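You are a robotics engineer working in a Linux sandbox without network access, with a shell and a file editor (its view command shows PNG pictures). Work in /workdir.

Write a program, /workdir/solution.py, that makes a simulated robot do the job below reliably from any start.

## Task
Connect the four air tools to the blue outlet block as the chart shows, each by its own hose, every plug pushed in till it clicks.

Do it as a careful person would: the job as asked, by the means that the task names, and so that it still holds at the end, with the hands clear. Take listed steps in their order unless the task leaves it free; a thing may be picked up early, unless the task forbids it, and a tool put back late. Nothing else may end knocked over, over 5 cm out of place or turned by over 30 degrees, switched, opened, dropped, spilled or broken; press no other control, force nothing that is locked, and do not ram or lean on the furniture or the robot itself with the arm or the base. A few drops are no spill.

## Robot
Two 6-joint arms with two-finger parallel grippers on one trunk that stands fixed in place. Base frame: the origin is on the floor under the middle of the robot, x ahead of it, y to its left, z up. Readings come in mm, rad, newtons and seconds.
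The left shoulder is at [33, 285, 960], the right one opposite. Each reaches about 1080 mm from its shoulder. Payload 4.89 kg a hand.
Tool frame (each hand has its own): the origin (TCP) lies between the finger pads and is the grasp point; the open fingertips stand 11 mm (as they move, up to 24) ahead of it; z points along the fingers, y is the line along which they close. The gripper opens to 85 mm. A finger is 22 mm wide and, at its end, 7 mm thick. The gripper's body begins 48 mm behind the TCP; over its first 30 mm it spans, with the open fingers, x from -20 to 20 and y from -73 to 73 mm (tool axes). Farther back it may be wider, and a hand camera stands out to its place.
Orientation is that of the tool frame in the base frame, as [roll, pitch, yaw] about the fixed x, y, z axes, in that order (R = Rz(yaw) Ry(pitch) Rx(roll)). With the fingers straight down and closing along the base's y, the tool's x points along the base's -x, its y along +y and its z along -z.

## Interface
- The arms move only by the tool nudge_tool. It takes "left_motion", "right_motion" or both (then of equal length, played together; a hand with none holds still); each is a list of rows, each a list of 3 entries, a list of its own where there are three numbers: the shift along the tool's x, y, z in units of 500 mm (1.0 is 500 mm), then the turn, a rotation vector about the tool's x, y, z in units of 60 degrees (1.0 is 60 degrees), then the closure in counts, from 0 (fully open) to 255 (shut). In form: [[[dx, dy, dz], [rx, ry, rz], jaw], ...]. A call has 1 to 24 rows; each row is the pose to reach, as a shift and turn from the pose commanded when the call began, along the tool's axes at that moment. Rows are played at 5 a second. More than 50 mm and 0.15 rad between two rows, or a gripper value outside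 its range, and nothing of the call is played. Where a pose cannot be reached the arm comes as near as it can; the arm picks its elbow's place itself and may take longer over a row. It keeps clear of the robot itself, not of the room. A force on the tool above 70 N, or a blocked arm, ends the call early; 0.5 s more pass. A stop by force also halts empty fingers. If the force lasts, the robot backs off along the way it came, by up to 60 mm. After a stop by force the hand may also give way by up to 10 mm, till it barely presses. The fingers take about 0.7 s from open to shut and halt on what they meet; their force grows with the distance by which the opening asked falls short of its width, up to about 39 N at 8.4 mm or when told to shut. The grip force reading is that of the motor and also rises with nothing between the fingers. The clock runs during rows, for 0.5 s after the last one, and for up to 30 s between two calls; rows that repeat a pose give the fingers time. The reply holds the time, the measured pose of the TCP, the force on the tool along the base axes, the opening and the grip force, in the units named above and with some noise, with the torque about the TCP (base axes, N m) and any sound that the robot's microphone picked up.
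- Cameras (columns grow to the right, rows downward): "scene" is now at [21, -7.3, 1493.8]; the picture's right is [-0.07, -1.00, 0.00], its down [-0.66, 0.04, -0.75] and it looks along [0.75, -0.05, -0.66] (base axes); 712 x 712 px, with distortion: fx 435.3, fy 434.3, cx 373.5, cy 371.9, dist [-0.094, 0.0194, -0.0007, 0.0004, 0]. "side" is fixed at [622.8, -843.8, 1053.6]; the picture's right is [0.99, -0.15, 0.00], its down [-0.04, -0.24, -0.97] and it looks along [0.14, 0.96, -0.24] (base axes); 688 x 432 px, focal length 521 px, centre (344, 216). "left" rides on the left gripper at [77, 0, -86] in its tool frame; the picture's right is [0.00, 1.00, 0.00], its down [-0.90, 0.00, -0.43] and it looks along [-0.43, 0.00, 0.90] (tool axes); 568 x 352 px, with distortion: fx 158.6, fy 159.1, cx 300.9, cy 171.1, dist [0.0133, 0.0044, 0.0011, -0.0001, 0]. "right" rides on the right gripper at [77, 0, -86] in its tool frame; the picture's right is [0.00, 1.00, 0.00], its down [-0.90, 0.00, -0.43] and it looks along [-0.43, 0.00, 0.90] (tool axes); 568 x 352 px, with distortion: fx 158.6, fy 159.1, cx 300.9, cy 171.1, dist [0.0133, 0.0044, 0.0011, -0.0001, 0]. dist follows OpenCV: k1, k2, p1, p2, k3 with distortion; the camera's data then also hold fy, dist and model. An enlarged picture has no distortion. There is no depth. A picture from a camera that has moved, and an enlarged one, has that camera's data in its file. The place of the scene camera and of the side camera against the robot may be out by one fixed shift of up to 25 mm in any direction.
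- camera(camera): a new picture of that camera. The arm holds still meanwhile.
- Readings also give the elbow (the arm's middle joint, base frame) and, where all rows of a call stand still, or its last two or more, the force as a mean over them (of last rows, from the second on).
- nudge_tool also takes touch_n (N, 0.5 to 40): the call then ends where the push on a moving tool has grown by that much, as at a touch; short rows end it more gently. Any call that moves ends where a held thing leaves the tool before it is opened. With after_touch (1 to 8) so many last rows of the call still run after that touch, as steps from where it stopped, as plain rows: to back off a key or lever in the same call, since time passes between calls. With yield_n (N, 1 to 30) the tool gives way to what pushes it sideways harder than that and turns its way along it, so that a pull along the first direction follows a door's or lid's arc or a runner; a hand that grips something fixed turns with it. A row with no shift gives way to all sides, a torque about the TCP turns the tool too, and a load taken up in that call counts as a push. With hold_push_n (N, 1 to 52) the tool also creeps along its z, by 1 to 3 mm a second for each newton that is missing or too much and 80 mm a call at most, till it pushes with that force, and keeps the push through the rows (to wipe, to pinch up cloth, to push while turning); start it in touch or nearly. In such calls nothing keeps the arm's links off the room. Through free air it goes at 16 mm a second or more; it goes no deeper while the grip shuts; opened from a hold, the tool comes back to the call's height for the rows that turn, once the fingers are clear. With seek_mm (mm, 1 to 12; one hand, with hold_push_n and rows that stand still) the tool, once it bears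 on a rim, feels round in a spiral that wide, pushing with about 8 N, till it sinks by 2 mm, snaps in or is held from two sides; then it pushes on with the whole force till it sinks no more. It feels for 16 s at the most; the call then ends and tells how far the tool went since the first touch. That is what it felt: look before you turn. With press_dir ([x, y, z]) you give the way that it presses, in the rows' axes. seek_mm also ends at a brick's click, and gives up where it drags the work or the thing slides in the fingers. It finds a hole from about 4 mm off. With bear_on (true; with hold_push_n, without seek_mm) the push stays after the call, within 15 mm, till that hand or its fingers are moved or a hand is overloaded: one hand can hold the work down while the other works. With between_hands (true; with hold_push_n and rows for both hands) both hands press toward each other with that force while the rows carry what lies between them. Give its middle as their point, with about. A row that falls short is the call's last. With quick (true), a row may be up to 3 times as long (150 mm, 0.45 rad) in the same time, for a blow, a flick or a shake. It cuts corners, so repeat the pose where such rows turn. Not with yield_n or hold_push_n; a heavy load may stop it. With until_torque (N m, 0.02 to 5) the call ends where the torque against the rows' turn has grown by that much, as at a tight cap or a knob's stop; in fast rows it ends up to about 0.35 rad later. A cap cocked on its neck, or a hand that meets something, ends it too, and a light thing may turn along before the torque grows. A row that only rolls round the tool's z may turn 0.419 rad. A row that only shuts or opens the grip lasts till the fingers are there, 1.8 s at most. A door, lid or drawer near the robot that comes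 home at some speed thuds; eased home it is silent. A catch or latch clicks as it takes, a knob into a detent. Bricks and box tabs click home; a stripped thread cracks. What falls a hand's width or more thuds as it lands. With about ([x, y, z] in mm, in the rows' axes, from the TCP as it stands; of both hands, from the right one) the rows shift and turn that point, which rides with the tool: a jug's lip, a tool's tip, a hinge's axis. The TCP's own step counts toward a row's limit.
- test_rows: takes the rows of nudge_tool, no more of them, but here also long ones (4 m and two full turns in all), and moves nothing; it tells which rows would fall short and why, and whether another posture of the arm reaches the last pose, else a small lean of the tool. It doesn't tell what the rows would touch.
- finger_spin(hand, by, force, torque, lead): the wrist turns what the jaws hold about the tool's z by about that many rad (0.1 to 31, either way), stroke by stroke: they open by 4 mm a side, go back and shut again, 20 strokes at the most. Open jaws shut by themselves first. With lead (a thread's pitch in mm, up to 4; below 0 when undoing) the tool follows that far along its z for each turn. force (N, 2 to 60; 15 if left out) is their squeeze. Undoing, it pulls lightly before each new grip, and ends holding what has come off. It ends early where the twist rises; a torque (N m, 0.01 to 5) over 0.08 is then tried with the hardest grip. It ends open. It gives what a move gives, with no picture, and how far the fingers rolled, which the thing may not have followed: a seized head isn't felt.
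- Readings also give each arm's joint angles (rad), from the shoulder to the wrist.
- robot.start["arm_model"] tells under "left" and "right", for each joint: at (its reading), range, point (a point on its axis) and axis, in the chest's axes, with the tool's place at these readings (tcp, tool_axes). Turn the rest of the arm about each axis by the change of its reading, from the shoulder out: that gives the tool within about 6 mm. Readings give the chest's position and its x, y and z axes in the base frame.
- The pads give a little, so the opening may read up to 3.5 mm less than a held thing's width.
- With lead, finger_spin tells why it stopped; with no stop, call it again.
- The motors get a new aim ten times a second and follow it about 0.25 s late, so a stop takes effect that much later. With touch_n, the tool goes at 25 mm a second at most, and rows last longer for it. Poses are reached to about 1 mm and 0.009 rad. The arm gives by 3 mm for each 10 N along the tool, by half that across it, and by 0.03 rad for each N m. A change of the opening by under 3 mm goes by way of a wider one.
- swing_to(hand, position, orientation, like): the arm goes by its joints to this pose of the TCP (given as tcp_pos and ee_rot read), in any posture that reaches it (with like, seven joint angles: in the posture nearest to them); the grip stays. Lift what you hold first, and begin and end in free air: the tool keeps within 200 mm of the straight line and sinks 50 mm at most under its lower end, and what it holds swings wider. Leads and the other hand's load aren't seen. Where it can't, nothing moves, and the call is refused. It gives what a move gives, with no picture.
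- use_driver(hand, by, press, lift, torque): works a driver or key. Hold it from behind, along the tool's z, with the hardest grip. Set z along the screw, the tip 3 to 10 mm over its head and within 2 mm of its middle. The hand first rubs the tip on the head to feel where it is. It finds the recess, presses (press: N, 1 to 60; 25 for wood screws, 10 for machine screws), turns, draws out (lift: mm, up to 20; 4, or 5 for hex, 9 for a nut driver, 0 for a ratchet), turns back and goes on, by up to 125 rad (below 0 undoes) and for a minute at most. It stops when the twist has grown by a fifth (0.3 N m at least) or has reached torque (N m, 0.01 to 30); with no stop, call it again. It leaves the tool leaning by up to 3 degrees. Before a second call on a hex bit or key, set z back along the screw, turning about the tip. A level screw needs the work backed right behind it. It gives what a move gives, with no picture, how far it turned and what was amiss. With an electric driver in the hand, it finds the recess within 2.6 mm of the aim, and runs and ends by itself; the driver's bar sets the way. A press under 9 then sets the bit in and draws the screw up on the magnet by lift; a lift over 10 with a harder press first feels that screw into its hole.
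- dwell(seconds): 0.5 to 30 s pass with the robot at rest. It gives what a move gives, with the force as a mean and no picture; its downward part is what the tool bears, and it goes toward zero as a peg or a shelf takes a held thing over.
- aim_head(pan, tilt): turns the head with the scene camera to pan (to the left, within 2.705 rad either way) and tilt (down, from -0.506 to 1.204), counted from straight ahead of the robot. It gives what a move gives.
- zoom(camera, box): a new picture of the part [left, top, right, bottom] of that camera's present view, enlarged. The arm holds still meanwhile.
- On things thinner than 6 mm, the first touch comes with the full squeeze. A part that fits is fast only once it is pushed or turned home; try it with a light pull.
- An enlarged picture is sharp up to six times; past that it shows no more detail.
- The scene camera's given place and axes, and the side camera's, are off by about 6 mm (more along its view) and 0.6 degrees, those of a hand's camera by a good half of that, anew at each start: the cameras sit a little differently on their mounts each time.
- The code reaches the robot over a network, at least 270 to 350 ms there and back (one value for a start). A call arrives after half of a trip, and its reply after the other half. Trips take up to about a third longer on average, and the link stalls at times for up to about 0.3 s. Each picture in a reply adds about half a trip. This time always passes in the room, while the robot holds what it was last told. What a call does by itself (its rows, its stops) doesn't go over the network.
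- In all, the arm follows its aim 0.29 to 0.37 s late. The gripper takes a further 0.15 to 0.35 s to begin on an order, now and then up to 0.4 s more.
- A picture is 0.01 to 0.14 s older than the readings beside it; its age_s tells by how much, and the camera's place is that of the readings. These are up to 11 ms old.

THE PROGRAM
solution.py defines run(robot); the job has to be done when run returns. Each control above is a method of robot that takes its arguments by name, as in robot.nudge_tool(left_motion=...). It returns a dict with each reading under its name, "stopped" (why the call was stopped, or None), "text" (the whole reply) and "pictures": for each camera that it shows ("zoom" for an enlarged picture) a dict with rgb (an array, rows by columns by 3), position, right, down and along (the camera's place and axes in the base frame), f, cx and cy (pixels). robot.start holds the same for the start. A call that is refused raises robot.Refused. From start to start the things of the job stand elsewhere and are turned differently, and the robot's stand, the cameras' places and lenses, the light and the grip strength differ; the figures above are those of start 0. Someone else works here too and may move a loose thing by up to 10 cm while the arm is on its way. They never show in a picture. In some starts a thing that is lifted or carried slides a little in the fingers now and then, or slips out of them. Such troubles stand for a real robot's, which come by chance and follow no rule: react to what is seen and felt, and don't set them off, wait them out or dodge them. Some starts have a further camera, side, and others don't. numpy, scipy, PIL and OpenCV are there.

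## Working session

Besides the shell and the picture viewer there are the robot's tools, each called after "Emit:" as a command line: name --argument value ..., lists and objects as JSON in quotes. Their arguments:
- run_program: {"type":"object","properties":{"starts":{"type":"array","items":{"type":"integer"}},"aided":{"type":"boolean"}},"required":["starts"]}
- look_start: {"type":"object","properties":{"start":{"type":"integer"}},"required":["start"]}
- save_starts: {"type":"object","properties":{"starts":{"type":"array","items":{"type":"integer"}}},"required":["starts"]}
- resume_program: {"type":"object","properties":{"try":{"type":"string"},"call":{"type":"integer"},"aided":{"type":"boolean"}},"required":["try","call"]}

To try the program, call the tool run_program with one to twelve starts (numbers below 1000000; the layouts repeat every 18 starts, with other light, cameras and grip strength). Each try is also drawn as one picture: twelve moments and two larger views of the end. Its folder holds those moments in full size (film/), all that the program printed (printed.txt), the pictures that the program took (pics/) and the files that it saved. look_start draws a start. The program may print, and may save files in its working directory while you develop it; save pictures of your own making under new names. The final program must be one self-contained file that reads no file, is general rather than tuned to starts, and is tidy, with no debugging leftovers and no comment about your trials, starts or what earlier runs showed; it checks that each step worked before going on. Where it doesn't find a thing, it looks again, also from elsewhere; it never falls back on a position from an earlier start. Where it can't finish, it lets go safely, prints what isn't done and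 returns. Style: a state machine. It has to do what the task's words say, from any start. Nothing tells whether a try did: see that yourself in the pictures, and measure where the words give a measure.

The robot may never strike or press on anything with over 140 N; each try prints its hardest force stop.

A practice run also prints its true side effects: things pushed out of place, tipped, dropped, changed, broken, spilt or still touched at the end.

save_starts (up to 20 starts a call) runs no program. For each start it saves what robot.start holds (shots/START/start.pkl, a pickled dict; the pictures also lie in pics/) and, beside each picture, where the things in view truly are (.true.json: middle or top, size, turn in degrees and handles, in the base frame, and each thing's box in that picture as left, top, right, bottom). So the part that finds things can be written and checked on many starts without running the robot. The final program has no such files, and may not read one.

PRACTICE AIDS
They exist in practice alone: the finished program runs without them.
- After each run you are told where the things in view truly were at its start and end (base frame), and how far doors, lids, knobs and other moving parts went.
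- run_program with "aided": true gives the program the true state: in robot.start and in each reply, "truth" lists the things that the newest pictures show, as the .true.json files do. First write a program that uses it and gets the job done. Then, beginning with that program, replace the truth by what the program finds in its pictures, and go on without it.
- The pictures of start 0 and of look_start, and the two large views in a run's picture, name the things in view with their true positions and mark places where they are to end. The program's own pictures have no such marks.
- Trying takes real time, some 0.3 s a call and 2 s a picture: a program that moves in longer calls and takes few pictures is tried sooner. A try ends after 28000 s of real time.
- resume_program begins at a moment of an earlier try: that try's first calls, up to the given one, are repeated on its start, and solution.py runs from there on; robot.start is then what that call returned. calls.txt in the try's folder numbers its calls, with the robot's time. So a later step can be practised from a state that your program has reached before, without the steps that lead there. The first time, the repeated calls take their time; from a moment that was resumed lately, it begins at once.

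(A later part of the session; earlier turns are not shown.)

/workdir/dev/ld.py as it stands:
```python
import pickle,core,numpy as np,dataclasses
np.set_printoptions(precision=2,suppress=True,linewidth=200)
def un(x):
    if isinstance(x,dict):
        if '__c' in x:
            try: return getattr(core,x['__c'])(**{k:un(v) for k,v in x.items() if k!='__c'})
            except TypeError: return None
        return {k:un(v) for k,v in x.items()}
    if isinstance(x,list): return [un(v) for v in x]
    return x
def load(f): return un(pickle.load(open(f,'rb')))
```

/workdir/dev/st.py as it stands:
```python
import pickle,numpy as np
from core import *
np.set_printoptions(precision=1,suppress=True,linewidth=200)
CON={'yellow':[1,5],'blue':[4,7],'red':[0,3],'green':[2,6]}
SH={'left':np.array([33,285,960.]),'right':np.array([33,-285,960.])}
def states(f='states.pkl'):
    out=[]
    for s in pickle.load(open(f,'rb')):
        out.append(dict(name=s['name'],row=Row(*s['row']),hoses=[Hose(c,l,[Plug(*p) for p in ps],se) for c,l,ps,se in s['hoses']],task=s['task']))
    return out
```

```bash
cd /workdir; cat src/50_hoses.py; cat dev/log.py dev/drop.py dev/ed.py
```

```text
# ---------------------------------------------------------------------------------------
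# Hoses and plugs
# ---------------------------------------------------------------------------------------

@dataclass
class Plug:
    """A plug's centre, the way its nose points, and how well the pictures bear that out (0 to 1)."""

    centre: np.ndarray
    yaw: float
    pitch: float = 0.0
    quality: float = 0.0

    @property
    def axis(self):
        return heading_vector(self.yaw, self.pitch)

    @property
    def seen(self):
        return self.quality > 0.4

    def points(self):
        return self.centre + np.outer(np.linspace(-CONE_BEHIND, SHOULDER_AHEAD + 3, 8), self.axis)


@dataclass
class Hose:
    """A hose's middle line, from plugs[0] to plugs[1], and the coupler that each nose is in, if any."""

    colour: str
    line: np.ndarray
    plugs: list
    seats: list

    def from_end(self, end):
        """The same hose, with that end first."""
        return Hose(self.colour, self.line[::-1], self.plugs[::-1], self.seats[::-1]) if end else self

    @property
    def whole(self):
        return all(plug.seen for plug in self.plugs)


class Sight:
    """A view, with where the hoses' colours are in it."""

    def __init__(self, view, dim=0.4):
        self.view = view
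        self.colours = Colours(view.rgb, dim)
        self.share = {colour: self.colours.share(colour) for colour in HUE}

    def clues(self, colour, row):
        """Two maps for a hose: how thick its colour lies, and odds that are above 0 on it and 0 where it may hide."""
        def grown(mask, width):
            return cv2.dilate(mask.astype(np.uint8), np.ones((width, width), np.uint8)) > 0

        fixtures = np.zeros(self.view.rgb.shape[:2], np.uint8)
        for box in row.boxes():
            outline = cv2.convexHull(self.view.project(row.point(*corners(*box))).round().astype(np.int32))
            cv2.fillConvexPoly(fixtures, outline, 1)
        share, scale = self.share[colour], self.view.scale(row.point(-100, 0, 0))
        if colour == "blue":  # The block is blue too, but darker.
            share = np.where(grown(fixtures, 5), share * ramp(self.colours.light, 0.65, 0.9), share)
        kernel = np.ones((2 * round(15 * scale) + 1,) * 2)
        broad = grown(cv2.morphologyEx((share > 0.3).astype(np.uint8), cv2.MORPH_OPEN, kernel), 7)
        others = sum(self.share[other] for other in HUE if other != colour)
        hidden = np.where(fixtures, -0.7, np.where(grown(others > 0.4, 3), 0.0, -1.2))
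        odds = np.maximum(-1.2 + 1.9 * ramp(blur(share, 1.0), 0.0, 0.8) ** 0.6, hidden)
        return blur(share * ~broad, 4 * scale), np.where(broad, 0.0, odds).astype(np.float32)


def boot_contrast(sights, colour, centres, yaws, pitches):
    """For plugs in these poses near one place, how well the boot fills this colour's outline (0 to 1)."""
    along = np.tile([-1.5, -4.0, -6.5, -9.0, -11.5, -15.0, -17.0, -19.0, -24.0], 2)[:, None]
    flank_side = np.repeat([1, -1], len(along) // 2)[:, None]
    radius = np.interp(-along, [CONE_BEHIND, BOOT_BEHIND], [PLUG_RADIUS, HOSE_RADIUS])
    round_rim = np.linspace(0.6, math.pi - 0.6, 7)[:, None]
    place, centre, axis = centres.mean(0), centres[:, None], heading_vector(yaws, pitches)[:, None]
    contrasts = []
    for sight in sights:
        view, scale = sight.view, sight.view.scale(place)
        if view.shows(place):
            share, soft = blur(sight.share[colour], max(0.5, 0.8 * scale)), max(1.3, 1.3 / scale)
            side = np.cross(axis, unit(centre - view.origin))
            sine, side = np.maximum(np.linalg.norm(side, axis=-1, keepdims=True), 0.4), unit(side)
            flank = centre + along * axis + radius * flank_side * side
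            rim = centre + PLUG_RADIUS * (np.cos(round_rim) * side + np.sin(round_rim) * np.cross(axis, side))
            contrasts.append(sum(
                weight * (view.sample(share, edge - soft * outward) - view.sample(share, edge + soft * outward)).mean(1)
                for edge, outward, weight in ((flank, flank_side * side, 0.65), (rim, axis / sine, 0.35))))
    return np.mean(contrasts, axis=0) if contrasts else np.zeros(len(centres))


def fit_plug(sights, colour, guess, spread, floor):
    """The plug near guess that suits the views best, found by drawing ever closer samples.

    spread is how far off the guess may be: along the plug, sideways, upward, in yaw and in pitch.
    """
    frame = np.array([heading_vector(guess.yaw), heading_vector(guess.yaw + math.pi / 2), UP])

    def poses(offsets):
        return guess.centre + offsets[..., :3] @ frame, guess.yaw + offsets[..., 3], guess.pitch + offsets[..., 4]

    random = np.random.default_rng(0)
    middle, cover = np.zeros(5), np.diag(np.square(spread))
    for count in (1200, 500, 300, 250, 250, 250, 250):
        offsets = random.multivariate_normal(middle, cover, count)
        offsets[:, 2] = np.maximum(offsets[:, 2], floor + PLUG_RADIUS - guess.centre[2])
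        merit = boot_contrast(sights, colour, *poses(offsets)) - 0.008 * np.square(offsets / spread).sum(1)
        best = offsets[np.argsort(-merit)[:25]]
        middle, cover = best.mean(0), 1.3 * np.cov(best.T) + np.diag(np.square(spread)) / 2500
    return Plug(*poses(middle), float(boot_contrast(sights, colour, *poses(middle[None]))[0]))


def plug_in_coupler(sights, row, colour, coupler):
    """The plug of this colour whose nose is in a coupler, or None."""
    home = Plug(row.point(-SHOULDER_AHEAD - 4, row.offsets[coupler], COUPLER_HEIGHT), row.yaw)
    plug = fit_plug(sights, colour, home, [6.0, 0.8, 0.8, 0.04, 0.06], row.bench)
    nose = plug.centre + NOSE_AHEAD * plug.axis - row.holes[coupler]
    return plug if plug.seen and nose @ row.axes[0] > -4 and np.abs(row.axes[1:] @ nose).max() < 5 else None


def loose_plugs(sights, thick, row, colour, taken):
    """The plugs of this colour apart from those taken, the surest first.  They are sought where it lies thickest."""
    spots = row.point(*np.meshgrid(np.arange(-BENCH_FRONT - 10, 110, 3.0), np.arange(-520, 520, 3.0), [7, 14, 23, 34])).reshape(-1, 3)
    values = np.array([sight.view.sample(image, spots, np.nan) for sight, image in zip(sights, thick)])
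    promise = np.nansum(values, axis=0) / np.maximum(np.isfinite(values).sum(0), 2)
    yaws, plugs = np.arange(0, 2 * math.pi, 0.2), []
    for plug in taken:
        promise[np.linalg.norm(spots - plug.centre + 10 * plug.axis, axis=1) < 40] = 0.0
    while len(plugs) < 6 and promise.max() > 0.35 and len(taken) + sum(plug.quality > 0.55 for plug in plugs) < 2:
        spot = spots[promise.argmax()]
        centres = spot + 8 * heading_vector(yaws)
        best = boot_contrast(sights, colour, centres, yaws, 0.0).argmax()
        plugs.append(fit_plug(sights, colour, Plug(centres[best], yaws[best]), [4.0, 3.0, 4.0, 0.25, 0.12], row.bench))
        promise[np.linalg.norm((spots - spot) * [1, 1, 0.5], axis=1) < 22] = 0.0
    distinct = []
    for plug in sorted(plugs, key=lambda plug: -plug.quality):
        if (plug.seen and row.local(plug.centre)[0] > -BENCH_FRONT - 12
                and all(math.dist(plug.centre, other.centre) > 13 for other in taken + distinct)):
            distinct.append(plug)
    return distinct


def follow(support, plug, floor, goals):
    """The line from a plug along its hose that gathers most support (a beam search); it ends at any of the goals."""
    bends = np.array(list(itertools.product([-0.7, -0.4, -0.22, -0.1, 0, 0.1, 0.22, 0.4, 0.7], [-0.6, -0.2, 0, 0.2, 0.6])))
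    best = plug.centre - np.outer(TRACE_STEP * np.arange(4), plug.axis)
    lines, angles, scores, most = best[None], np.array([[plug.yaw + math.pi, -plug.pitch]]), np.zeros(1), 0.0
    for _ in range(round((HOSE_LENGTH + BOOT_BEHIND) / TRACE_STEP) + 2):
        parent = np.repeat(np.arange(len(lines)), len(bends))
        last, bend = lines[parent, -1], np.tile(bends, (len(lines), 1))
        angles = angles[parent] + bend
        lowest = np.arcsin(np.clip((floor + HOSE_RADIUS - last[:, 2]) / TRACE_STEP, -1.0, 0.5))
        angles[:, 1] = np.clip(angles[:, 1], lowest, 1.5)
        tips = last + TRACE_STEP * heading_vector(*angles.T)
        scores = (scores[parent] + (support(tips) + support((tips + last) / 2)) / 2
                  - np.square(bend) @ [2.5, 3.0] - 0.002 * (tips[:, 2] - floor) - 0.5)
        order = np.argsort(-scores)[:2500]
        cells = np.round(tips[order] / 1.3).astype(np.int64) @ [1, 4000, 16000000]
        keep = order[np.sort(np.unique(cells, return_index=True)[1])[:200]]
        lines, angles = np.concatenate([lines[parent[keep]], tips[keep, None]], axis=1), angles[keep]
        doubled = np.linalg.norm(lines[:, :-3] - lines[:, -1:], axis=-1).min(1) < 7
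        scores = scores[keep] - 3.0 * doubled
        leader = lines[scores.argmax()]
        if any(math.dist(leader[-1], goal) < 9 for goal in goals):
            return leader
        if scores.max() > most:
            best, most = leader, scores.max()
        elif scores.max() < most - 15:
            break
    return best


def far_end(sights, row, colour, line):
    """The line and the plug at its end.  A hose that hangs over the edge is taken as going straight on."""
    over = np.flatnonzero(row.inset(line[8:]) < 0)
    line = line[:8 + over[0]] if len(over) else line
    step = line[-1] - line[-4]
    tip = Plug(line[-1], math.atan2(step[1], step[0]))
    if row.inset(tip.centre) > 20:
        return line, fit_plug(sights, colour, tip, [7.0, 3.0, 6.0, 0.3, 0.3], row.bench)
    missing = (HOSE_LENGTH + 2 * BOOT_BEHIND) / TRACE_STEP - len(line)
    line = np.vstack([line, tip.centre + np.outer(TRACE_STEP * np.arange(1, missing), tip.axis)])
    return line, replace(tip, centre=line[-1])


def find_hose(sights, row, colour, couplers):
    """Find a hose's plugs and trace it from one to the other; None if neither is seen."""
    thick, odds = zip(*(sight.clues(colour, row) for sight in sights))

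    def support(points):
        return sum(sight.view.sample(image, points) for sight, image in zip(sights, odds))

    ends = [(plug, coupler) for coupler in couplers if (plug := plug_in_coupler(sights, row, colour, coupler))]
    ends += [(plug, None) for plug in loose_plugs(sights, thick, row, colour, [plug for plug, _ in ends])]
    if not ends:
        return None
    plugs, seats = map(list, zip(*ends[:2]))
    line = follow(support, plugs[0], row.bench, [plug.centre - 4 * TRACE_STEP * plug.axis for plug in plugs[1:]])
    if len(plugs) == 1:
        line, plug = far_end(sights, row, colour, line)
        return Hose(colour, line, [plugs[0], plug], [*seats, None])
    back = follow(support, plugs[1], row.bench, line[len(line) // 3:])
    line = line[:np.linalg.norm(line - back[-1], axis=1).argmin() + 1] if len(back) > 5 else line
    bridge = np.linspace(line[-1], back[-1], round(math.dist(line[-1], back[-1]) / TRACE_STEP) + 1)
    return Hose(colour, np.vstack([line[:-1], bridge[:-1], back[::-1]]), plugs, seats)




# ---- development logging ----
import pickle, dataclasses, builtins, time as _time
np.set_printoptions(precision=1, suppress=True, linewidth=200)
LOG=open('log.txt','w'); DUMP=[]
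def log(*a): builtins.print(*a,file=LOG); LOG.flush()
def print(*a): log('>>',*a)
def plain(x):
    if dataclasses.is_dataclass(x): return {'__c':type(x).__name__,**{f.name:plain(getattr(x,f.name)) for f in dataclasses.fields(x)}}
    if isinstance(x,Sight): return plain(x.view)
    if isinstance(x,dict): return {k:plain(v) for k,v in x.items()}
    if isinstance(x,(list,tuple)): return [plain(v) for v in x]
    return x
_call=Body.call; NCALL=[0]
def call(self,name,**a):
    r=_call(self,name,**a); NCALL[0]+=1
    if name=='nudge_tool':
        hs=[h for h in SIDE if h+'_motion' in a]
        o={k:v for k,v in a.items() if 'motion' not in k}
        if len(hs)==1 or r['stopped'] or r.get('heard'):
            h=hs[0]; log('   c%d t%.0f'%(NCALL[0],r['time_s']),h[0],len(a[h+'_motion']),o or '',self.measured(h)[0],'e',self.measured(h)[0]-self.aim[h].tcp,'F',self.force(h),'gap',self.gap(h),(r['stopped'] or '')[:60],r.get('heard') or '', r['text'][:300].replace('\n',' ') if 'seek_mm' in a else '')
    return r
Body.call=call
_fit=fit_plug; JOB=[None]; STATE=['']
def fit_plug(sights,colour,guess,spread,floor):
    p=_fit(sights,colour,guess,spread,floor)
    if len(sights)==1:
        fr=np.array([heading_vector(guess.yaw), heading_vector(guess.yaw + math.pi / 2), UP])
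        log('   fit',STATE[0],fr@(p.centre-guess.centre),'dyaw %.2f dpitch %.2f q %.2f'%(p.yaw-guess.yaw,p.pitch-guess.pitch,p.quality))
        DUMP.append(plain(dict(kind=STATE[0],view=sights[0].view,colour=colour,guess=guess,plug=p,call=NCALL[0])))
    return p
_find=find_hose; LAST=[None]
def find_hose(sights,*a): LAST[0]=sights; return _find(sights,*a)
def wrapstate(n):
    f=getattr(Job,n)
    def g(self):
        STATE[0]=n; log('--',n,'c%d t%.0f'%(NCALL[0],self.body.reading['time_s']))
        r=f(self)
        if n in('take','line_up'): log('   place',self.task.hold.place,'grip',self.body.reading[self.task.hold.hand+'_gripper_force'])
        if n=='set_aside': log('   >> aside to',self.row.local(self.task.path[-1].tcp))
        if n=='calibrate': log(self.row,self.body.mount)
        if n=='survey':
            DUMP.append(plain(dict(kind=n,views=LAST[0],row=self.row,hoses=self.planner.hoses,call=NCALL[0])))
            for h in self.planner.hoses: log('   ',h.colour,len(h.line),'' if h.whole else 'NOTWHOLE',h.seats,*['%s y%.0f q%.2f'%(self.row.local(p.centre),math.degrees(wrap(p.yaw)),p.quality) for p in h.plugs])
        if n=='choose' and self.task and r==self.approach:
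            t=self.task; log('   TASK',t.hose.colour,t.coupler,t.hold.hand,'tilt %.0f lean %.0f'%(math.degrees(t.hold.tilt),math.degrees(t.grip.lean)),('firm' if t.firm else 'light') if t.on_plug else 'hose','place',t.hold.place,self.row.local(t.grip.tcp),'INMOUTH' if t.in_mouth else '',('DRAW to %s'%self.row.local(t.path[-1].tcp)) if t.path else '')
            DUMP.append(plain(dict(kind='task',task=t)))
        return r
    g.__name__=n; setattr(Job,n,g)
for n in 'find_row read_chart calibrate survey choose approach take set_aside carry line_up push try_pull lay_down withdraw finish'.split(): wrapstate(n)
def run(robot):
    job=Job(robot); t0=_time.time()
    try: job.run()
    except Exception:
        import traceback; log(traceback.format_exc()); builtins.print(traceback.format_exc())
    finally:
        pickle.dump(DUMP,open('d.pkl','wb'))
        builtins.print('clicked',len(job.clicked),'tasks',sum(job.efforts.values()),'extra',{k:v-1 for k,v in job.efforts.items() if v>1},'real %.0f'%(_time.time()-t0))
Job.MOST_TASKS=24
# ---- stress test: some tethered plugs are let fall over the front edge ----
_carry=Job.carry; DROPPED=[]
def carry(self):
    t,b,row=self.task,self.body,self.row; h=t.hold.hand
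    n=len(self.clicked)
    if t.hose.seats[1] is not None and t.coupler not in DROPPED and ((not DROPPED and n>=3) or n==7):
        DROPPED.append(t.coupler); log('>> DROP',t.coupler)
        g=b.aim[h]; way=self.planner.way_out(t,g,row.bench+90); a=row.offsets[t.hose.seats[1]]; s=np.sign(row.local(g.tcp)[1]-a)
        mid=t.hold.pose_for(row.point(-290,a+s*240,70),s*2.0); end=t.hold.pose_for(row.point(-400,a+s*60,10),s*2.45)
        b.move({h:[*way,mid,end]},step=25.,rest=2)
        return self.withdraw
    return _carry(self)
Job.carry=carry; Job.MOST_TASKS=22
def sub(f,a,b):
    f='/workdir/'+f; s=open(f).read(); assert s.count(a)==1,(f,a,s.count(a)); open(f,'w').write(s.replace(a,b))
P='src/55_plan.py'; J='src/70_job.py'; H='src/10_head.py'; B='src/60_body.py'; HO='src/50_hoses.py'
```

```bash
cd /workdir; cat src/20_view.py src/30_row.py src/40_chart.py
```

```text
# ---------------------------------------------------------------------------------------
# Pictures
# ---------------------------------------------------------------------------------------

@dataclass
class View:
    """A picture with its camera."""

    rgb: np.ndarray
    origin: np.ndarray
    axes: np.ndarray
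    focal: np.ndarray
    centre: np.ndarray
    dist: np.ndarray

    @classmethod
    def of(cls, picture):
        return cls(np.asarray(picture["rgb"]), np.array(picture["position"], float),
                   np.array([picture["right"], picture["down"], picture["along"]], float),
                   np.array([picture["f"], picture.get("fy", picture["f"])], float),
                   np.array([picture["cx"], picture["cy"]], float) - 0.5,
                   np.array(picture.get("dist", np.zeros(5)), float))

    def remounted(self, mount):
        """The view with the camera shifted by mount[:3] and turned by mount[3:], in its own axes."""
        return replace(self, origin=self.origin + mount[:3] @ self.axes,
                       axes=Rotation.from_rotvec(mount[3:]).as_matrix() @ self.axes)

    def upright(self):
        """The view turned by half a turn, if it stands on its head."""
        if self.axes[1, 2] < 0:
            return self
        return replace(self, rgb=self.rgb[::-1, ::-1].copy(), axes=self.axes * [[-1], [-1], [1]],
                       centre=self.size - 1 - self.centre)

    @property
    def size(self):
        return np.array(self.rgb.shape[1::-1])

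    def scale(self, points):
        """Pixels per mm at these points."""
        return self.focal[0] / np.maximum((points - self.origin) @ self.axes[2], 1.0)

    def project(self, points):
        local = (np.asarray(points) - self.origin) @ self.axes.T
        flat = local[..., :2] / np.maximum(local[..., 2:], 1.0)
        if self.dist.any():
            radius2 = np.minimum((flat ** 2).sum(-1, keepdims=True), 5.0)
            flat = flat * (1 + self.dist[0] * radius2 + self.dist[1] * radius2 ** 2)
        return self.centre + self.focal * flat

    def shows(self, point, margin=8):
        pixel = self.project(point)
        return bool((pixel > margin).all() and (pixel < self.size - margin).all())

    def rays(self, pixels):
        flat = (np.asarray(pixels, float).reshape(-1, 1, 2) - self.centre) / self.focal
        flat = cv2.undistortPoints(flat, np.eye(3), self.dist)[:, 0]
        return unit(np.column_stack([flat, np.ones(len(flat))]) @ self.axes)

    def on_plane(self, pixels, point, normal=UP):
        """Where the rays of these pixels meet a plane."""
        rays = self.rays(pixels)
        return self.origin + rays * ((point - self.origin) @ normal / (rays @ normal))[:, None]

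    def sample(self, image, points, outside=0.0):
        """The values of a map of this picture at points in space."""
        pixels = self.project(points).astype(np.float32)
        flat = pixels.reshape(-1, 2)
        padded = np.resize(flat, (-(-len(flat) // 256), 256, 2))
        values = cv2.remap(image, padded, None, cv2.INTER_LINEAR, borderValue=float(outside))
        return values.ravel()[:len(flat)].reshape(pixels.shape[:-1])


def blur(image, sigma):
    return cv2.GaussianBlur(image.astype(np.float32), (0, 0), sigma)


def ramp(value, low, high):
    return np.clip((value - low) / (high - low), 0.0, 1.0)


class Colours:
    """Hue, colourfulness and brightness of a picture, balanced on its grey parts.  Colours darker than dim count less."""

    def __init__(self, rgb, dim=0.4):
        image = blur(rgb, 0.6)
        pixels = image[::3, ::3].reshape(-1, 3)
        white = np.full(3, 128.0)
        for tolerance in (0.4, 0.15):
            balanced = pixels * white.mean() / white
            top = balanced.max(1)
            grey = (top - balanced.min(1) < tolerance * top) & (top > 0.4 * np.percentile(top, 85))
            if grey.sum() > 50:
                white = np.median(pixels[grey], 0) + 1.0
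        red, green, blue = np.moveaxis(image / white, -1, 0).astype(np.float32)
        warm, lush = red - (green + blue) / 2, (green - blue) * math.sqrt(0.75)
        self.hue = np.degrees(np.arctan2(lush, warm))
        self.light = np.maximum(red, np.maximum(green, blue))
        self.vivid = np.hypot(warm, lush) / (self.light + dim)

    def near(self, hue, width):
        """1 where the hue is within width of the given one, fading out beyond."""
        return ramp(np.abs((self.hue - hue + 180) % 360 - 180), 1.5 * width, width)

    def share(self, colour):
        """How much of each pixel has the colour of this hose."""
        width = 9.0 if colour == "yellow" else 15.0
        return (ramp(self.vivid / VIVID[colour], 0.15, 0.95) * self.near(HUE[colour], width)).astype(np.float32)


def find_holes(view):
    """The pixel and width of each dark round hole in a brass face."""
    colours = Colours(view.rgb)
    brass = ((colours.vivid > 0.17) & (colours.near(BRASS_HUE, 18.0) > 0.5)).astype(np.uint8)
    red = blur(view.rgb[..., 0], 0.6)
    holes = []
    bright = cv2.morphologyEx(red, cv2.MORPH_CLOSE, np.ones((41, 41), np.uint8))
    for face in (brass, brass & (red > 0.6 * bright)):
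        outlines, nesting = cv2.findContours(face, cv2.RETR_CCOMP, cv2.CHAIN_APPROX_NONE)
        for outline, links in zip(outlines, nesting[0] if outlines else []):
            if links[3] < 0 or len(outline) < 16:
                continue
            middle, axes, _ = ellipse = cv2.fitEllipse(outline)
            inner, ring = np.zeros((2,) + face.shape, np.uint8)
            cv2.ellipse(inner, (middle, (0.6 * axes[0], 0.6 * axes[1]), ellipse[2]), 1, -1)
            cv2.ellipse(ring, (middle, (1.4 * axes[0], 1.4 * axes[1]), ellipse[2]), 1, 2)
            if (cv2.contourArea(outline) > 0.92 * math.pi * axes[0] * axes[1] / 4
                    and min(axes) > 0.35 * max(axes) and inner.any() and ring.any()
                    and np.median(red[inner > 0]) < 0.8 * np.median(red[ring > 0])
                    and all(math.dist(middle, other[:2]) > width / 2 for *other, width in holes)):
                holes.append((*middle, max(axes)))
    return np.array(holes).reshape(-1, 3)


# ---------------------------------------------------------------------------------------
# The row of couplers
# ---------------------------------------------------------------------------------------

@dataclass
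class Row:
    """The couplers: middle of the row of holes, and the heading in which plugs go in."""

    middle: np.ndarray
    yaw: float
    offsets: np.ndarray

    @property
    def bench(self):
        return self.middle[2] - COUPLER_HEIGHT

    @property
    def axes(self):
        return np.array([heading_vector(self.yaw), heading_vector(self.yaw + math.pi / 2), UP])

    @property
    def holes(self):
        return self.middle + np.outer(self.offsets, self.axes[1])

    def point(self, ahead, left, height):
        """From the row's own frame (ahead of the holes, to the left, over the bench)."""
        local = np.stack(np.broadcast_arrays(ahead, left, height), -1)
        return self.middle + (local - COUPLER_HEIGHT * UP) @ self.axes

    def local(self, points):
        return (points - self.middle) @ self.axes.T + COUPLER_HEIGHT * UP

    def inset(self, points):
        """How far these points are from the bench's edges; below 0 beyond them."""
        local = self.local(points)
        return np.minimum(local[..., 0] + BENCH_FRONT, BENCH_SIDE - np.abs(local[..., 1]))

    def boxes(self):
        """The block, the holders and the couplers, as spans in the row's own frame."""
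        boxes = [((21, 64), (-109, 109), (0, 77)), ((11, 70), (-124, 124), (0, 5))]
        for index, left in enumerate(self.offsets):
            boxes.append(((0, 22 if index in OUTLETS else 44), (left - 10, left + 10), (33, 53)))
            if index in TOOLS:
                boxes.append(((10, 80), (left - 30, left + 30), (0, 27)))
                boxes.append(((41, 66), (left - 26, left + 26), (0, 63)))
        return boxes

    def solid(self):
        """Points that fill those boxes."""
        grids = [np.meshgrid(*[np.linspace(low, high, 2 + int((high - low) / 6)) for low, high in box])
                 for box in self.boxes()]
        return np.concatenate([self.point(*grid).reshape(-1, 3) for grid in grids])


def block_candidates(view):
    """Pixel boxes of the broad blue things in a wide picture, those with most brass on them first."""
    colours = Colours(view.rgb)
    blue = ((colours.near(HUE["blue"] + 2, 10.0) > 0.5) & (colours.vivid > 0.12)).astype(np.uint8)
    blue = cv2.morphologyEx(blue, cv2.MORPH_CLOSE, np.ones((3, 13), np.uint8))
    blue = cv2.morphologyEx(blue, cv2.MORPH_OPEN, np.ones((11, 11), np.uint8))
    count, labels, stats, _ = cv2.connectedComponentsWithStats(blue)
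    brass = np.bincount(labels.ravel(), (colours.near(BRASS_HUE, 15.0) * colours.vivid).ravel(), count)
    ranked = sorted(range(1, count), key=lambda k: -brass[k])
    return [np.array([left, top, left + width, top + height], float) for left, top, width, height, _ in stats[ranked[:4]]]


def row_from_outlets(view):
    """The row, from four evenly spaced holes in a picture of the block; None if they aren't there."""
    holes = find_holes(view)
    best, least = None, 0.4
    for four in itertools.combinations(holes[np.argsort(holes[:, 0])][:9], 4):
        pixels = np.array(four)[:, :2]
        span = COUPLER_OFFSETS[OUTLETS[0]] - COUPLER_OFFSETS[OUTLETS[-1]]
        scale = math.dist(pixels[0], pixels[-1]) / span
        if abs(np.median(np.array(four)[:, 2]) / scale - HOLE_WIDTH) > 2.5:
            continue
        ray = view.rays(pixels.mean(0))[0]
        guess = view.origin + ray * view.focal[0] / scale / (ray @ view.axes[2])
        fit = least_squares(lambda x: (view.project(Row(x[:3], x[3], COUPLER_OFFSETS).holes[OUTLETS])
                                       - pixels).ravel() / scale, [*guess, 0.0], x_scale=[1, 1, 1, 0.01])
        if np.abs(fit.fun).max() < least + 0.4:
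            best, least = Row(fit.x[:3], fit.x[3], COUPLER_OFFSETS), np.abs(fit.fun).max() - 0.4
    return best


def match_holes(row, views):
    """Sightings (hand, view, coupler, pixel) of the holes in the hands' views; the row may be well off."""
    found = [(hand, view, find_holes(view)) for hand, view in views]

    def misses(view, holes, shifts):
        """For each shift, each found hole's distance (mm) from each coupler."""
        points = row.holes + shifts[:, None]
        scale = view.scale(points)[:, None]
        apart = np.linalg.norm(view.project(points)[:, None] - holes[:, None, :2], axis=-1) / scale
        return np.where(np.abs(holes[:, None, 2] / scale / HOLE_WIDTH - 1.2) < 0.5, apart, np.inf)

    shifts = corners(*[np.arange(-42, 43, 6)] * 3).T
    shift = shifts[[sum(np.minimum(misses(view, holes, shifts).min(-1), 16).sum(-1) for _, view, holes in found).argmin()]]
    return [(hand, view, int(apart.argmin()), hole[:2]) for hand, view, holes in found
            for hole, apart in zip(holes, misses(view, holes, shift)[0]) if apart.min() < 16]


def adjust(row, sightings):
    """Fit the row and each hand camera's mount to sightings (hand, view, coupler, pixel).

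    Returns the row, the mounts and each sighting's remaining error in mm.
    """
    def unpack(x):
        fitted = Row(row.middle + x[:3], row.yaw + x[3] / 200, COUPLER_OFFSETS + x[4:12])
        return fitted, {hand: x[k:k + 6] / [1, 1, 1, 200, 200, 200] for hand, k in zip(SIDE, (12, 18))}

    def errors(x):
        fitted, mounts = unpack(x)
        holes = fitted.holes
        return np.array([(view.remounted(mounts[hand]).project(holes[index]) - pixel) / view.scale(holes[index])
                         for hand, view, index, pixel in sightings])

    spread = np.r_[[50.0] * 3, 20.0, [0.5] * 8, [5.0] * 3, [2.0] * 3, [5.0] * 3, [2.0] * 3]
    x = np.zeros(24)
    for softness in (20.0, 2.0):
        x = least_squares(lambda x: np.r_[errors(x).ravel() / 0.15, x / spread], x,
                          loss="soft_l1", f_scale=softness).x
    return *unpack(x), np.linalg.norm(errors(x), axis=1)


# ---------------------------------------------------------------------------------------
# The chart and the labels
# ---------------------------------------------------------------------------------------

def chart_bars(view):
    """The chart's coloured bars from the top down, as (colour, left pixel, right pixel); or None."""
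    colours, choices = Colours(view.rgb), []
    for colour in HUE:
        mask = (colours.share(colour) > 0.45).astype(np.uint8)
        bars = []
        for outline in cv2.findContours(mask, cv2.RETR_EXTERNAL, cv2.CHAIN_APPROX_NONE)[0]:
            middle, sides, angle = cv2.minAreaRect(outline)
            length, width = max(sides), min(sides)
            if length > 30 and 6 * width < length < 30 * width and cv2.contourArea(outline) > 0.6 * length * width:
                turn = math.radians(angle if sides[0] > sides[1] else angle + 90)
                half = heading_vector(turn)[:2] * math.copysign(length / 2, math.cos(turn))
                bars.append((colour, middle - half, middle + half))
        choices.append(bars)

    def unevenness(bars):
        ends = np.array([bar[1:] for bar in bars])
        return np.abs(np.diff(ends, 2, axis=0)).max() / math.dist(*ends[0])

    stacks = [sorted(bars, key=lambda bar: bar[1][1]) for bars in itertools.product(*choices)]
    return min((bars for bars in stacks if unevenness(bars) < 0.1), key=unevenness, default=None)


def word_shape(patch):
    """The dark lettering of a patch of plain ground, cut out and brought to one size; or None."""
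    if min(patch.shape) < 8:
        return None
    ground, ink = np.percentile(patch, [85, 3])
    lettering = ramp(patch, ground, ink - 1e-3)
    rows = np.flatnonzero(lettering.mean(1) > 0.5 * np.percentile(lettering.mean(1), 85))
    if ink > 0.7 * ground or len(rows) < 5:
        return None
    lettering = lettering[rows[0]:rows[-1] + 1]
    columns = np.flatnonzero(lettering.max(0) > 0.55)
    if len(columns) < 10:
        return None
    shape = blur(cv2.resize(lettering[:, columns[0]:columns[-1] + 1], (96, 16), interpolation=cv2.INTER_AREA), 0.9)
    return (shape - shape.mean()) / shape.std()


def biggest_patch(grey, mask, margin):
    """The part of grey within the biggest blob of mask, less a margin in parts of its height."""
    count, _, stats, _ = cv2.connectedComponentsWithStats(mask.astype(np.uint8))
    if count < 2:
        return grey[:0]
    left, top, width, height, _ = max(stats[1:], key=lambda stat: stat[2] * stat[3])
    edge = round(margin * height)
    return grey[top + edge:top + height - edge, left + edge // 2 + 1:left + width - edge // 2 - 1]


def chart_words(view, bars):
    """For each bar, the shapes of the words in the frames at its left and right ends."""
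    grid = np.array([[(0, line), (1, line)] for line in range(len(bars))], float).reshape(-1, 2)
    to_pixels = cv2.findHomography(grid, np.array([bar[1:] for bar in bars]).reshape(-1, 2))[0]
    grey = view.rgb.astype(np.float32).mean(-1)
    words = []
    for line in range(len(bars)):
        words.append([])
        for low, high in ((-0.7, 0.04), (0.96, 1.95)):
            mesh = np.dstack(np.meshgrid(np.arange(low, high, 0.004), line + np.arange(-0.5, 0.5, 0.0125)))
            strip = cv2.remap(grey, cv2.perspectiveTransform(mesh, to_pixels).astype(np.float32), None, cv2.INTER_CUBIC)
            paper = cv2.morphologyEx(strip, cv2.MORPH_CLOSE, np.ones((25, 25), np.uint8))
            inside = np.pad(strip > 0.84 * paper, 1, constant_values=True).astype(np.uint8)
            cv2.floodFill(inside, None, (0, 0), 0)
            words[-1].append(word_shape(biggest_patch(strip, inside[1:-1, 1:-1], 0.1)))
    return words


def label_word(view, row, coupler):
    """The shape of the word on the white label on top of a coupler's block or holder."""
    near, far, height, half = (19, 62, 77, 24.5) if coupler in OUTLETS else (34, 74, 61, 31)
    left, ahead = np.meshgrid(row.offsets[coupler] + np.arange(half, -half, -0.25), np.arange(far, near, -0.3))
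    strip = view.sample(view.rgb.min(-1).astype(np.float32), row.point(ahead, left, height))
    white = strip > 0.8 * np.percentile(strip, 93)
    return word_shape(biggest_patch(strip, cv2.morphologyEx(white.astype(np.uint8), cv2.MORPH_OPEN, np.ones((3, 3))), 0.1))


def word_distance(one, other):
    """How unlike two words look, when their letters may differ in width."""
    cost = ((one.T[:, None] - other.T[None]) ** 2).mean(-1)
    total = np.full((len(cost) + 2,) * 2, np.inf)
    total[1, 1] = 0.0
    for i, line in enumerate(cost, start=2):
        before = cost[max(i - 3, 0)]
        total[i, 2:] = 2 * line + np.minimum.reduce([total[i - 1, 1:-1], total[i - 1, :-2] + np.roll(line, 1),
                                                     total[i - 2, 1:-1] + before])
    return total[-1, -1] / len(cost) / 2


def pair_words(on_chart, on_labels):
    """For each word of the chart the number of its label; None unless one pairing is clearly the best."""
    if any(word is None for word in [*on_chart, *on_labels]):
        return None
    cost = np.array([[word_distance(word, label) for label in on_labels] for word in on_chart])
    lines = np.arange(len(cost))
    best, second = sorted(itertools.permutations(lines), key=lambda order: cost[lines, order].sum())[:2]
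    clear = cost[lines, second].sum() - cost[lines, best].sum() > 0.03
    return best if clear and cost[lines, best].max() < 0.7 else None


def read_connections(chart_view, label_views, row):
    """For each hose colour its two couplers, the left one first; None if something can't be read."""
    bars = chart_bars(chart_view)
    if bars is None:
        return None
    words = chart_words(chart_view, bars)
    couplers = []
    for end, group in enumerate((OUTLETS, TOOLS)):
        labels = [label_word(label_views[k], row, k) for k in group]
        order = pair_words([pair[end] for pair in words], labels)
        if order is None:
            return None
        couplers.append([group[k] for k in order])
    return {bar[0]: sorted(pair) for bar, *pair in zip(bars, *couplers)}
```

```bash
cd /workdir/dev; export OMP_NUM_THREADS=1; cat tl.py tx.py | head -50; python tl.py 16.76 | head -40
```

```text
"""compact task list of a run: tl.py 16.72[:from[:to]]"""
import pickle,re,sys
S=pickle.load(open('states2.pkl','rb'))
for a in sys.argv[1:]:
    run,*r=a.split(':'); lo=int(r[0]) if r else 0; hi=int(r[1]) if len(r)>1 else 99
    for s in S:
        n,i=s['name'].split(':'); t=s['task']
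        if n!=run or not lo<=int(i)<=hi or not t: continue
        txt=t['txt']; m=re.sub(r'tilt 0 |lean 0 |place \[.*?\] ','',re.search(r'TASK (.*)',txt).group(1)); m=re.sub(r' +',' ',re.sub(r'\.\d?','',m))
        says=[re.sub(r'The \w+ hose:? ?|has |into coupler \d\.','',x) for x in t['says'] if 'connected' not in x and 'NOT' not in x and 'aside' not in x]
        ex=''
        for st in ('lay_down','carry','withdraw'):
            for blk in re.findall(r'-- %s.*\n((?:   c.*\n|>>.*\n)+)'%st,txt):
                for l in blk.split('\n'):
                    f=re.search(r'F \[(.*?)\]',l)
                    if f:
                        F=sum(float(v)**2 for v in f.group(1).split())**.5
                        if F>4.5 or 'pop' in l or 'thud' in l or ('stopped' in l and 'row' in l and st!='withdraw' and F>2.5): ex+=' %s:F%.0f%s'%(st[0],F,''.join(w for w in('pop','thud','stopped') if w in l))
        print(s['name'],'T' if t['seats'][1] is not None else '-',m,'|',*says,ex)
import pickle,sys,re
S=pickle.load(open('states2.pkl','rb'))
for a in sys.argv[1:]:
    for s in S:
        if s['name']==a: print('=====',a); print('\n'.join(re.sub(r' +',' ',l)[:175] for l in s['task']['txt'].split('\n') if l and not l.startswith('--')))
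16.76:0 - green 2 left firm [-176 205 24 ]  | clicked  
16.76:1 - yellow 5 right firm [-129 -270 24 ]  | clicked  
16.76:2 - red 3 right lean 15 firm [ -53 -166 26]  | clicked  
16.76:3 T green 6 right firm [ -50 -277 24 ]  | DROP 6 
16.76:5 T green 6 left hose [-147 75 47] DRAW to [-27 150 24 ] |  w:F5
16.76:7 - blue 4 left firm [-103 274 24 ]  | clicked  
16.76:9 T yellow 1 left firm [-133 267 24 ]  | clicked  
16.76:11 - green 2 left hose [-224 147 24 ] DRAW to [-28 356 24 ] | 
16.76:13 T blue 7 right firm [-192 -255 24 ]  | clicked  
16.76:14 - green 6 left light [ 34 343 24 ]  | 
16.76:15 - green 6 right firm [-211 282 28]  | the plug isn't where it was. 
16.76:17 - green 2 right light [-212 278 28] DRAW to [-183 68 24 ] |  l:F5
16.76:19 - green 2 right firm [-206 74 24 ]  | the plug shifted in the fingers. 
16.76:21 - green 2 right lean -15 light [-91 78 26] DRAW to [ -76 -131 24 ] | 
16.76:23 - green 6 right light [-197 -57 24 ] DRAW to [-77 152 24 ] |  l:F3stopped
16.76:25 - green 2 right light [-207 143 31] DRAW to [-147 -66 24 ] |  l:F4stopped
16.76:27 T red 0 left firm [-27 296 24 ]  | clicked  
16.76:29 - green 2 right light [-194 -58 24 ] DRAW to [-105 -268 24 ] | 
16.76:31 - green 2 right light [-206 -244 30] DRAW to [ -26 -379 24 ] |  w:F0thud
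```

```bash
cd /workdir/dev; cat top.py t23.py; ls ../runs/016* | head -30
```

```text
"""top.py run.start[:from[:to]] : top-view sketches of the surveys with tasks"""
from ld import *
import sys,cv2
from core import *
COL={'red':(0,0,220),'yellow':(0,200,230),'green':(0,170,0),'blue':(230,80,0)}
def sketch(d,task,label,S=0.5):
    im=np.full((int(400*S),int(1040*S),3),235,np.uint8); row=d['row']
    def px(p):
        l=row.local(np.asarray(p)); return np.stack([(520-l[...,1])*S,(100-l[...,0])*S],-1)
    I=lambda p: tuple(int(round(v*8)) for v in p)
    cv2.polylines(im,[px(row.point(np.array([100,-235,-235,100]),np.array([430,430,-455,-455]),0)).round().astype(np.int32)],False,(150,150,150),1)
    for b in row.boxes():
        cv2.fillConvexPoly(im,cv2.convexHull(px(row.point(*corners(*b))).round().astype(np.int32)),(170,170,170))
    segs=[]
    for h in d['hoses']:
        for a,b in zip(h.line[:-1],h.line[1:]): segs.append(((a[2]+b[2])/2,a,b,COL[h.colour],2))
        for p in h.plugs:
            if p.seen: segs.append((p.centre[2],p.centre-13*p.axis,p.centre+12*p.axis,COL[h.colour],5)); segs.append((p.centre[2],p.centre,p.centre+22*p.axis,(60,60,60),1))
    for z,a,b,c,w in sorted(segs,key=lambda s:s[0]): cv2.line(im,I(px(a)),I(px(b)),c,w,cv2.LINE_AA,3)
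    if task:
        cv2.circle(im,I(px(task.grip.tcp)),60,(255,0,255),1,cv2.LINE_AA,3)
        goal=task.path[-1].tcp if task.path else row.holes[task.coupler]
        cv2.line(im,I(px(task.grip.tcp)),I(px(goal)),(255,0,255),1,cv2.LINE_AA,3)
    cv2.putText(im,label,(2,12),0,0.45,(0,0,0),1,cv2.LINE_AA); im[-1]=0; im[:,-1]=0
    return im
if __name__=='__main__':
  ims=[]
  for a in sys.argv[1:]:
    run,*rng=a.split(':'); r,s=run.split('.')
    D=load(f'../runs/{int(r):03d}_start{s}/d.pkl'); S=[]
    for d in D:
        if d['kind']=='survey': S.append([d,None])
        if d['kind']=='task': S[-1][1]=d['task']
    lo=int(rng[0]) if rng else 0; hi=int(rng[1])+1 if len(rng)>1 else len(S) if not rng else lo+1
    for i in range(lo,min(hi,len(S))): ims.append(sketch(*S[i],f'{run}:{i} c{S[i][0]["call"]}'))
  while len(ims)%3: ims.append(ims[0]*0)
  cv2.imwrite('a.png',np.vstack([np.hstack(ims[i:i+3]) for i in range(0,len(ims),3)]))
from st import *
import re,sys
S=states('states2.pkl'); C=Counter()
for s in S:
    t=s['task']
    if not t: continue
    txt=t['txt']; m=re.search(r'-- carry.*?\n((?:   c.*\n)+)',txt)
    if m:
        g='touch_n' in m.group(1); sl='slipped' in txt or 'shifted' in txt
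        C[s['name'][:2],'guard' if g else 'free','T' if t['seats'][1] is not None else '-',sl]+=1
    if s['name'].startswith(sys.argv[1]) and not s['name'].startswith('15.61') and ('DRAW' in txt or 'INMOUTH' in txt or any('clicked' not in x and 'connected' not in x and 'aside' not in x for x in t['says'])):
        print(s['name'],'T' if t['seats'][1] is not None else '-',re.sub(r' +',' ',re.search(r'TASK (.*)',txt).group(1)),[x for x in t['says'] if 'connected' not in x], 'SNAG' if re.search(r"-- (lay_down|carry).*\n.*\n.*stopped in.*force",txt) else '')
for k in sorted(C): print(k,C[k])
../runs/016_start72:
calls.txt
d.pkl
film
film.png
log.txt
pics
printed.txt
solution.py

../runs/016_start73:
calls.txt
d.pkl
film
film.png
log.txt
pics
printed.txt
solution.py

../runs/016_start74:
calls.txt
d.pkl
film
film.png
log.txt
pics
printed.txt
solution.py
```

```bash
cd /workdir/dev; python tx.py 16.76:5; python top.py 16.76:5:7 16.80:5:7 16.72:5:7; ls ../runs/016_start76/pics | head -80 | tr '\n' ' '
```

```text
===== 16.76:5
 c117 t219
 yellow 62 [5, None] [-13. -74.9 44.6] y-1 q0.73 [-125.1 329.1 7. ] y83 q0.70
 blue 62 [None, None] [-101.5 281.2 7. ] y77 q0.70 [-183.8 -190.8 7. ] y-96 q0.63
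 red 61 [3, None] [-13.4 25.1 43.9] y1 q0.78 [ 25. 347.5 7. ] y52 q0.78
 green 60 NOTWHOLE [2, None] [-13.1 75.3 44.5] y1 q0.76 [-478. 82.6 6.5] y176 q0.00
 TASK green 6 left tilt 0 lean 0 hose place [ 0. 0. 21.] [-147.4 75.5 47.8] DRAW to [-27.3 150.3 24. ]
 c127 t242 l 13 {'touch_n': 8.0} [635.6 34.5 785.7] e [ 0.6 -0.3 0.4] F [ 0.4 0. -1.4] gap 14.1 
 c128 t243 l 2 [635.8 35.4 785.6] e [ 0.8 0.6 -0.1] F [ 0.4 -0.4 0.3] gap 14.1 
 c129 t245 l 3 [634.8 35.5 785.8] e [-0.2 0.7 0.1] F [-0. -0. 0.1] gap 3.5 
 place [ 0.2 0. 18.3] grip 34.9
 c130 t247 l 1 [634.8 35.3 787.8] e [-0.2 0.5 -0.9] F [-1.3 -0.1 0. ] gap 3.5 
 c131 t254 l 11 {'touch_n': 6.0} [754.8 109.8 791.6] e [-0.2 0. -1.2] F [-1.7 -1.5 -0.1] gap 3.5 
 c132 t256 l 6 {'touch_n': 6.0} [754.9 109.4 764.3] e [-0.1 -0.4 0.3] F [-1.2 -1. 2.3] gap 3.5 
 c133 t260 l 10 [753.8 109.1 862.4] e [-1.2 -0.7 -2.6] F [-1.9 -2.5 -4.5] gap 30.1 
000_left.json 000_left.png 000_right.json 000_right.png 000_scene.json 000_scene.png 000_side.json 000_side.png 002_scene.json 002_scene.png 003_zoom.json 003_zoom.png 004_zoom.json 004_zoom.png 005_zoom.json 005_zoom.png 006_zoom.json 006_zoom.png 007_zoom.json 007_zoom.png 010_zoom.json 010_zoom.png 011_zoom.json 011_zoom.png 013_zoom.json 013_zoom.png 014_zoom.json 014_zoom.png 017_zoom.json 017_zoom.png 018_zoom.json 018_zoom.png 020_zoom.json 020_zoom.png 021_zoom.json 021_zoom.png 024_zoom.json 024_zoom.png 025_zoom.json 025_zoom.png 027_zoom.json 027_zoom.png 028_zoom.json 028_zoom.png 031_zoom.json 031_zoom.png 039_zoom.json 039_zoom.png 057_zoom.json 057_zoom.png 058_zoom.json 058_zoom.png 060_zoom.json 060_zoom.png 061_zoom.json 061_zoom.png 064_zoom.json 064_zoom.png 071_zoom.json 071_zoom.png 089_zoom.json 089_zoom.png 090_zoom.json 090_zoom.png 092_zoom.json 092_zoom.png 093_zoom.json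 093_zoom.png 096_zoom.json 096_zoom.png 102_zoom.json 102_zoom.png 121_zoom.json 121_zoom.png 122_zoom.json 122_zoom.png 125_zoom.json 125_zoom.png 126_zoom.json 126_zoom.png 
```

View /workdir/dev/a.png

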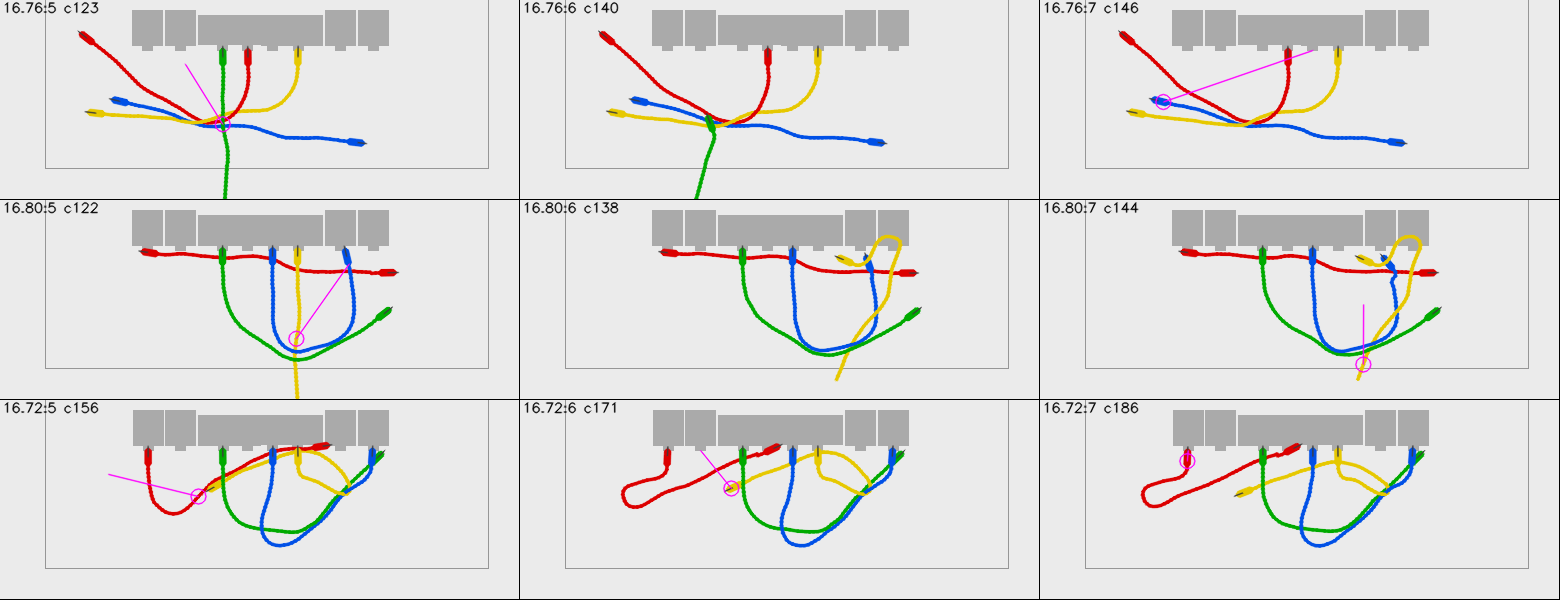

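```bash
cd /workdir/dev; export OMP_NUM_THREADS=1; for r in $(ls -d ../runs/015* ../runs/014* | sed 's/.*runs\/0//; s/_start/./'); do python tl.py $r; done | grep DRAW | grep -v '^15.61:[12][0-9]' | cut -c1-150
```

```text
14.36:6 T red 3 left hose [-95 120 24 ] DRAW to [-139 300 24 ] |  l:F3stopped
14.36:7 T green 6 right hose [-162 -51 24 ] DRAW to [-177 -6 24 ] |  l:F8 l:F4stopped w:F9
14.36:9 T green 6 right hose [-163 -92 24] DRAW to [-178 -32 24] | 
14.36:10 T red 3 left hose [-99 120 24 ] DRAW to [-159 165 24 ] | 
14.36:12 T yellow 1 right hose [ -46 -148 24 ] DRAW to [-121 -133 24 ] | 
14.41:4 - yellow 5 left light [-154 328 24 ] DRAW to [-154 358 24 ] | 
14.41:13 T green 6 left hose [-122 52 37] DRAW to [-107 112 37] | 
14.41:15 T red 3 left hose [-114 180 35] DRAW to [-99 270 35] |  w:F13
14.41:17 T green 6 left hose [-117 57 24 ] DRAW to [-147 102 24 ] |  l:F3stopped w:F7
14.41:20 T red 3 left hose [-146 29 24 ] DRAW to [-131 149 24 ] |  l:F5
14.43:8 - red 3 left light [-134 331 24 ] DRAW to [-59 361 24 ] | 
14.43:9 - red 3 left light [-59 361 24 ] DRAW to [105 376 24 ] |  w:F0thud
14.44:10 T blue 7 left hose [-156 -3 89] DRAW to [-171 56 89] | 
14.44:11 T blue 7 left hose [-118 74 54] DRAW to [-133 134 54] | 
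14.44:12 T blue 7 left hose [-189 135 32] DRAW to [-174 75 32] | 
14.44:15 T blue 7 left hose [-224 23 26 ] DRAW to [-59 128 26 ] | 
14.51:5 T red 3 left hose [-64 104 24 ] DRAW to [-109 119 24 ] | 
14.51:7 T yellow 1 left hose [-79 -42 24 ] DRAW to [-110 -102 24 ] | 
14.51:10 T red 3 left hose [-86 19 24 ] DRAW to [-131 19 24 ] | 
14.51:11 T red 3 left hose [-99 -43 24 ] DRAW to [-129 -28 24 ] | 
15.54:6 - red 3 left hose [-39 256 24 ] DRAW to [-129 256 24 ] | 
15.54:8 T red 3 left hose [-135 82 24 ] DRAW to [-135 232 24 ] | 
15.54:9 T red 3 left hose [-187 195 24 ] DRAW to [-171 330 24 ] | 
15.59:10 T green 2 right hose [-163 -92 24] DRAW to [-163 -137 24] | 
15.60:8 T yellow 1 left hose [-124 122 24 ] DRAW to [-184 107 24 ] | 
15.61:30 T yellow 5 left hose [-116 191 130] DRAW to [-26 221 130] | 
15.61:32 T yellow 5 left hose [-100 184 143] DRAW to [-25 229 143] |  l:F6stopped
15.63:8 T green 6 right hose [-189 -97 24 ] DRAW to [-159 -7 24 ] | 
15.69:9 T yellow 1 left hose [-99 -31 24 ] DRAW to [ -99 -106 24 ] | 
15.70:1 - red 3 left hose [-17 261 24 ] DRAW to [-47 306 24 ] | 
15.70:10 T yellow 5 left hose [-156 111 27] DRAW to [-155 141 27] | 
15.70:11 T yellow 5 left hose [-157 142 31] DRAW to [-142 187 31] | 
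15.70:13 T yellow 5 left hose [-199 128 24 ] DRAW to [-94 308 24 ] |  l:F5
15.71:7 T yellow 1 left hose [-44 131 26] DRAW to [-104 146 26] |  l:F4stopped
15.71:8 T yellow 1 left hose [-63 139 24] DRAW to [-93 139 24] | 
```

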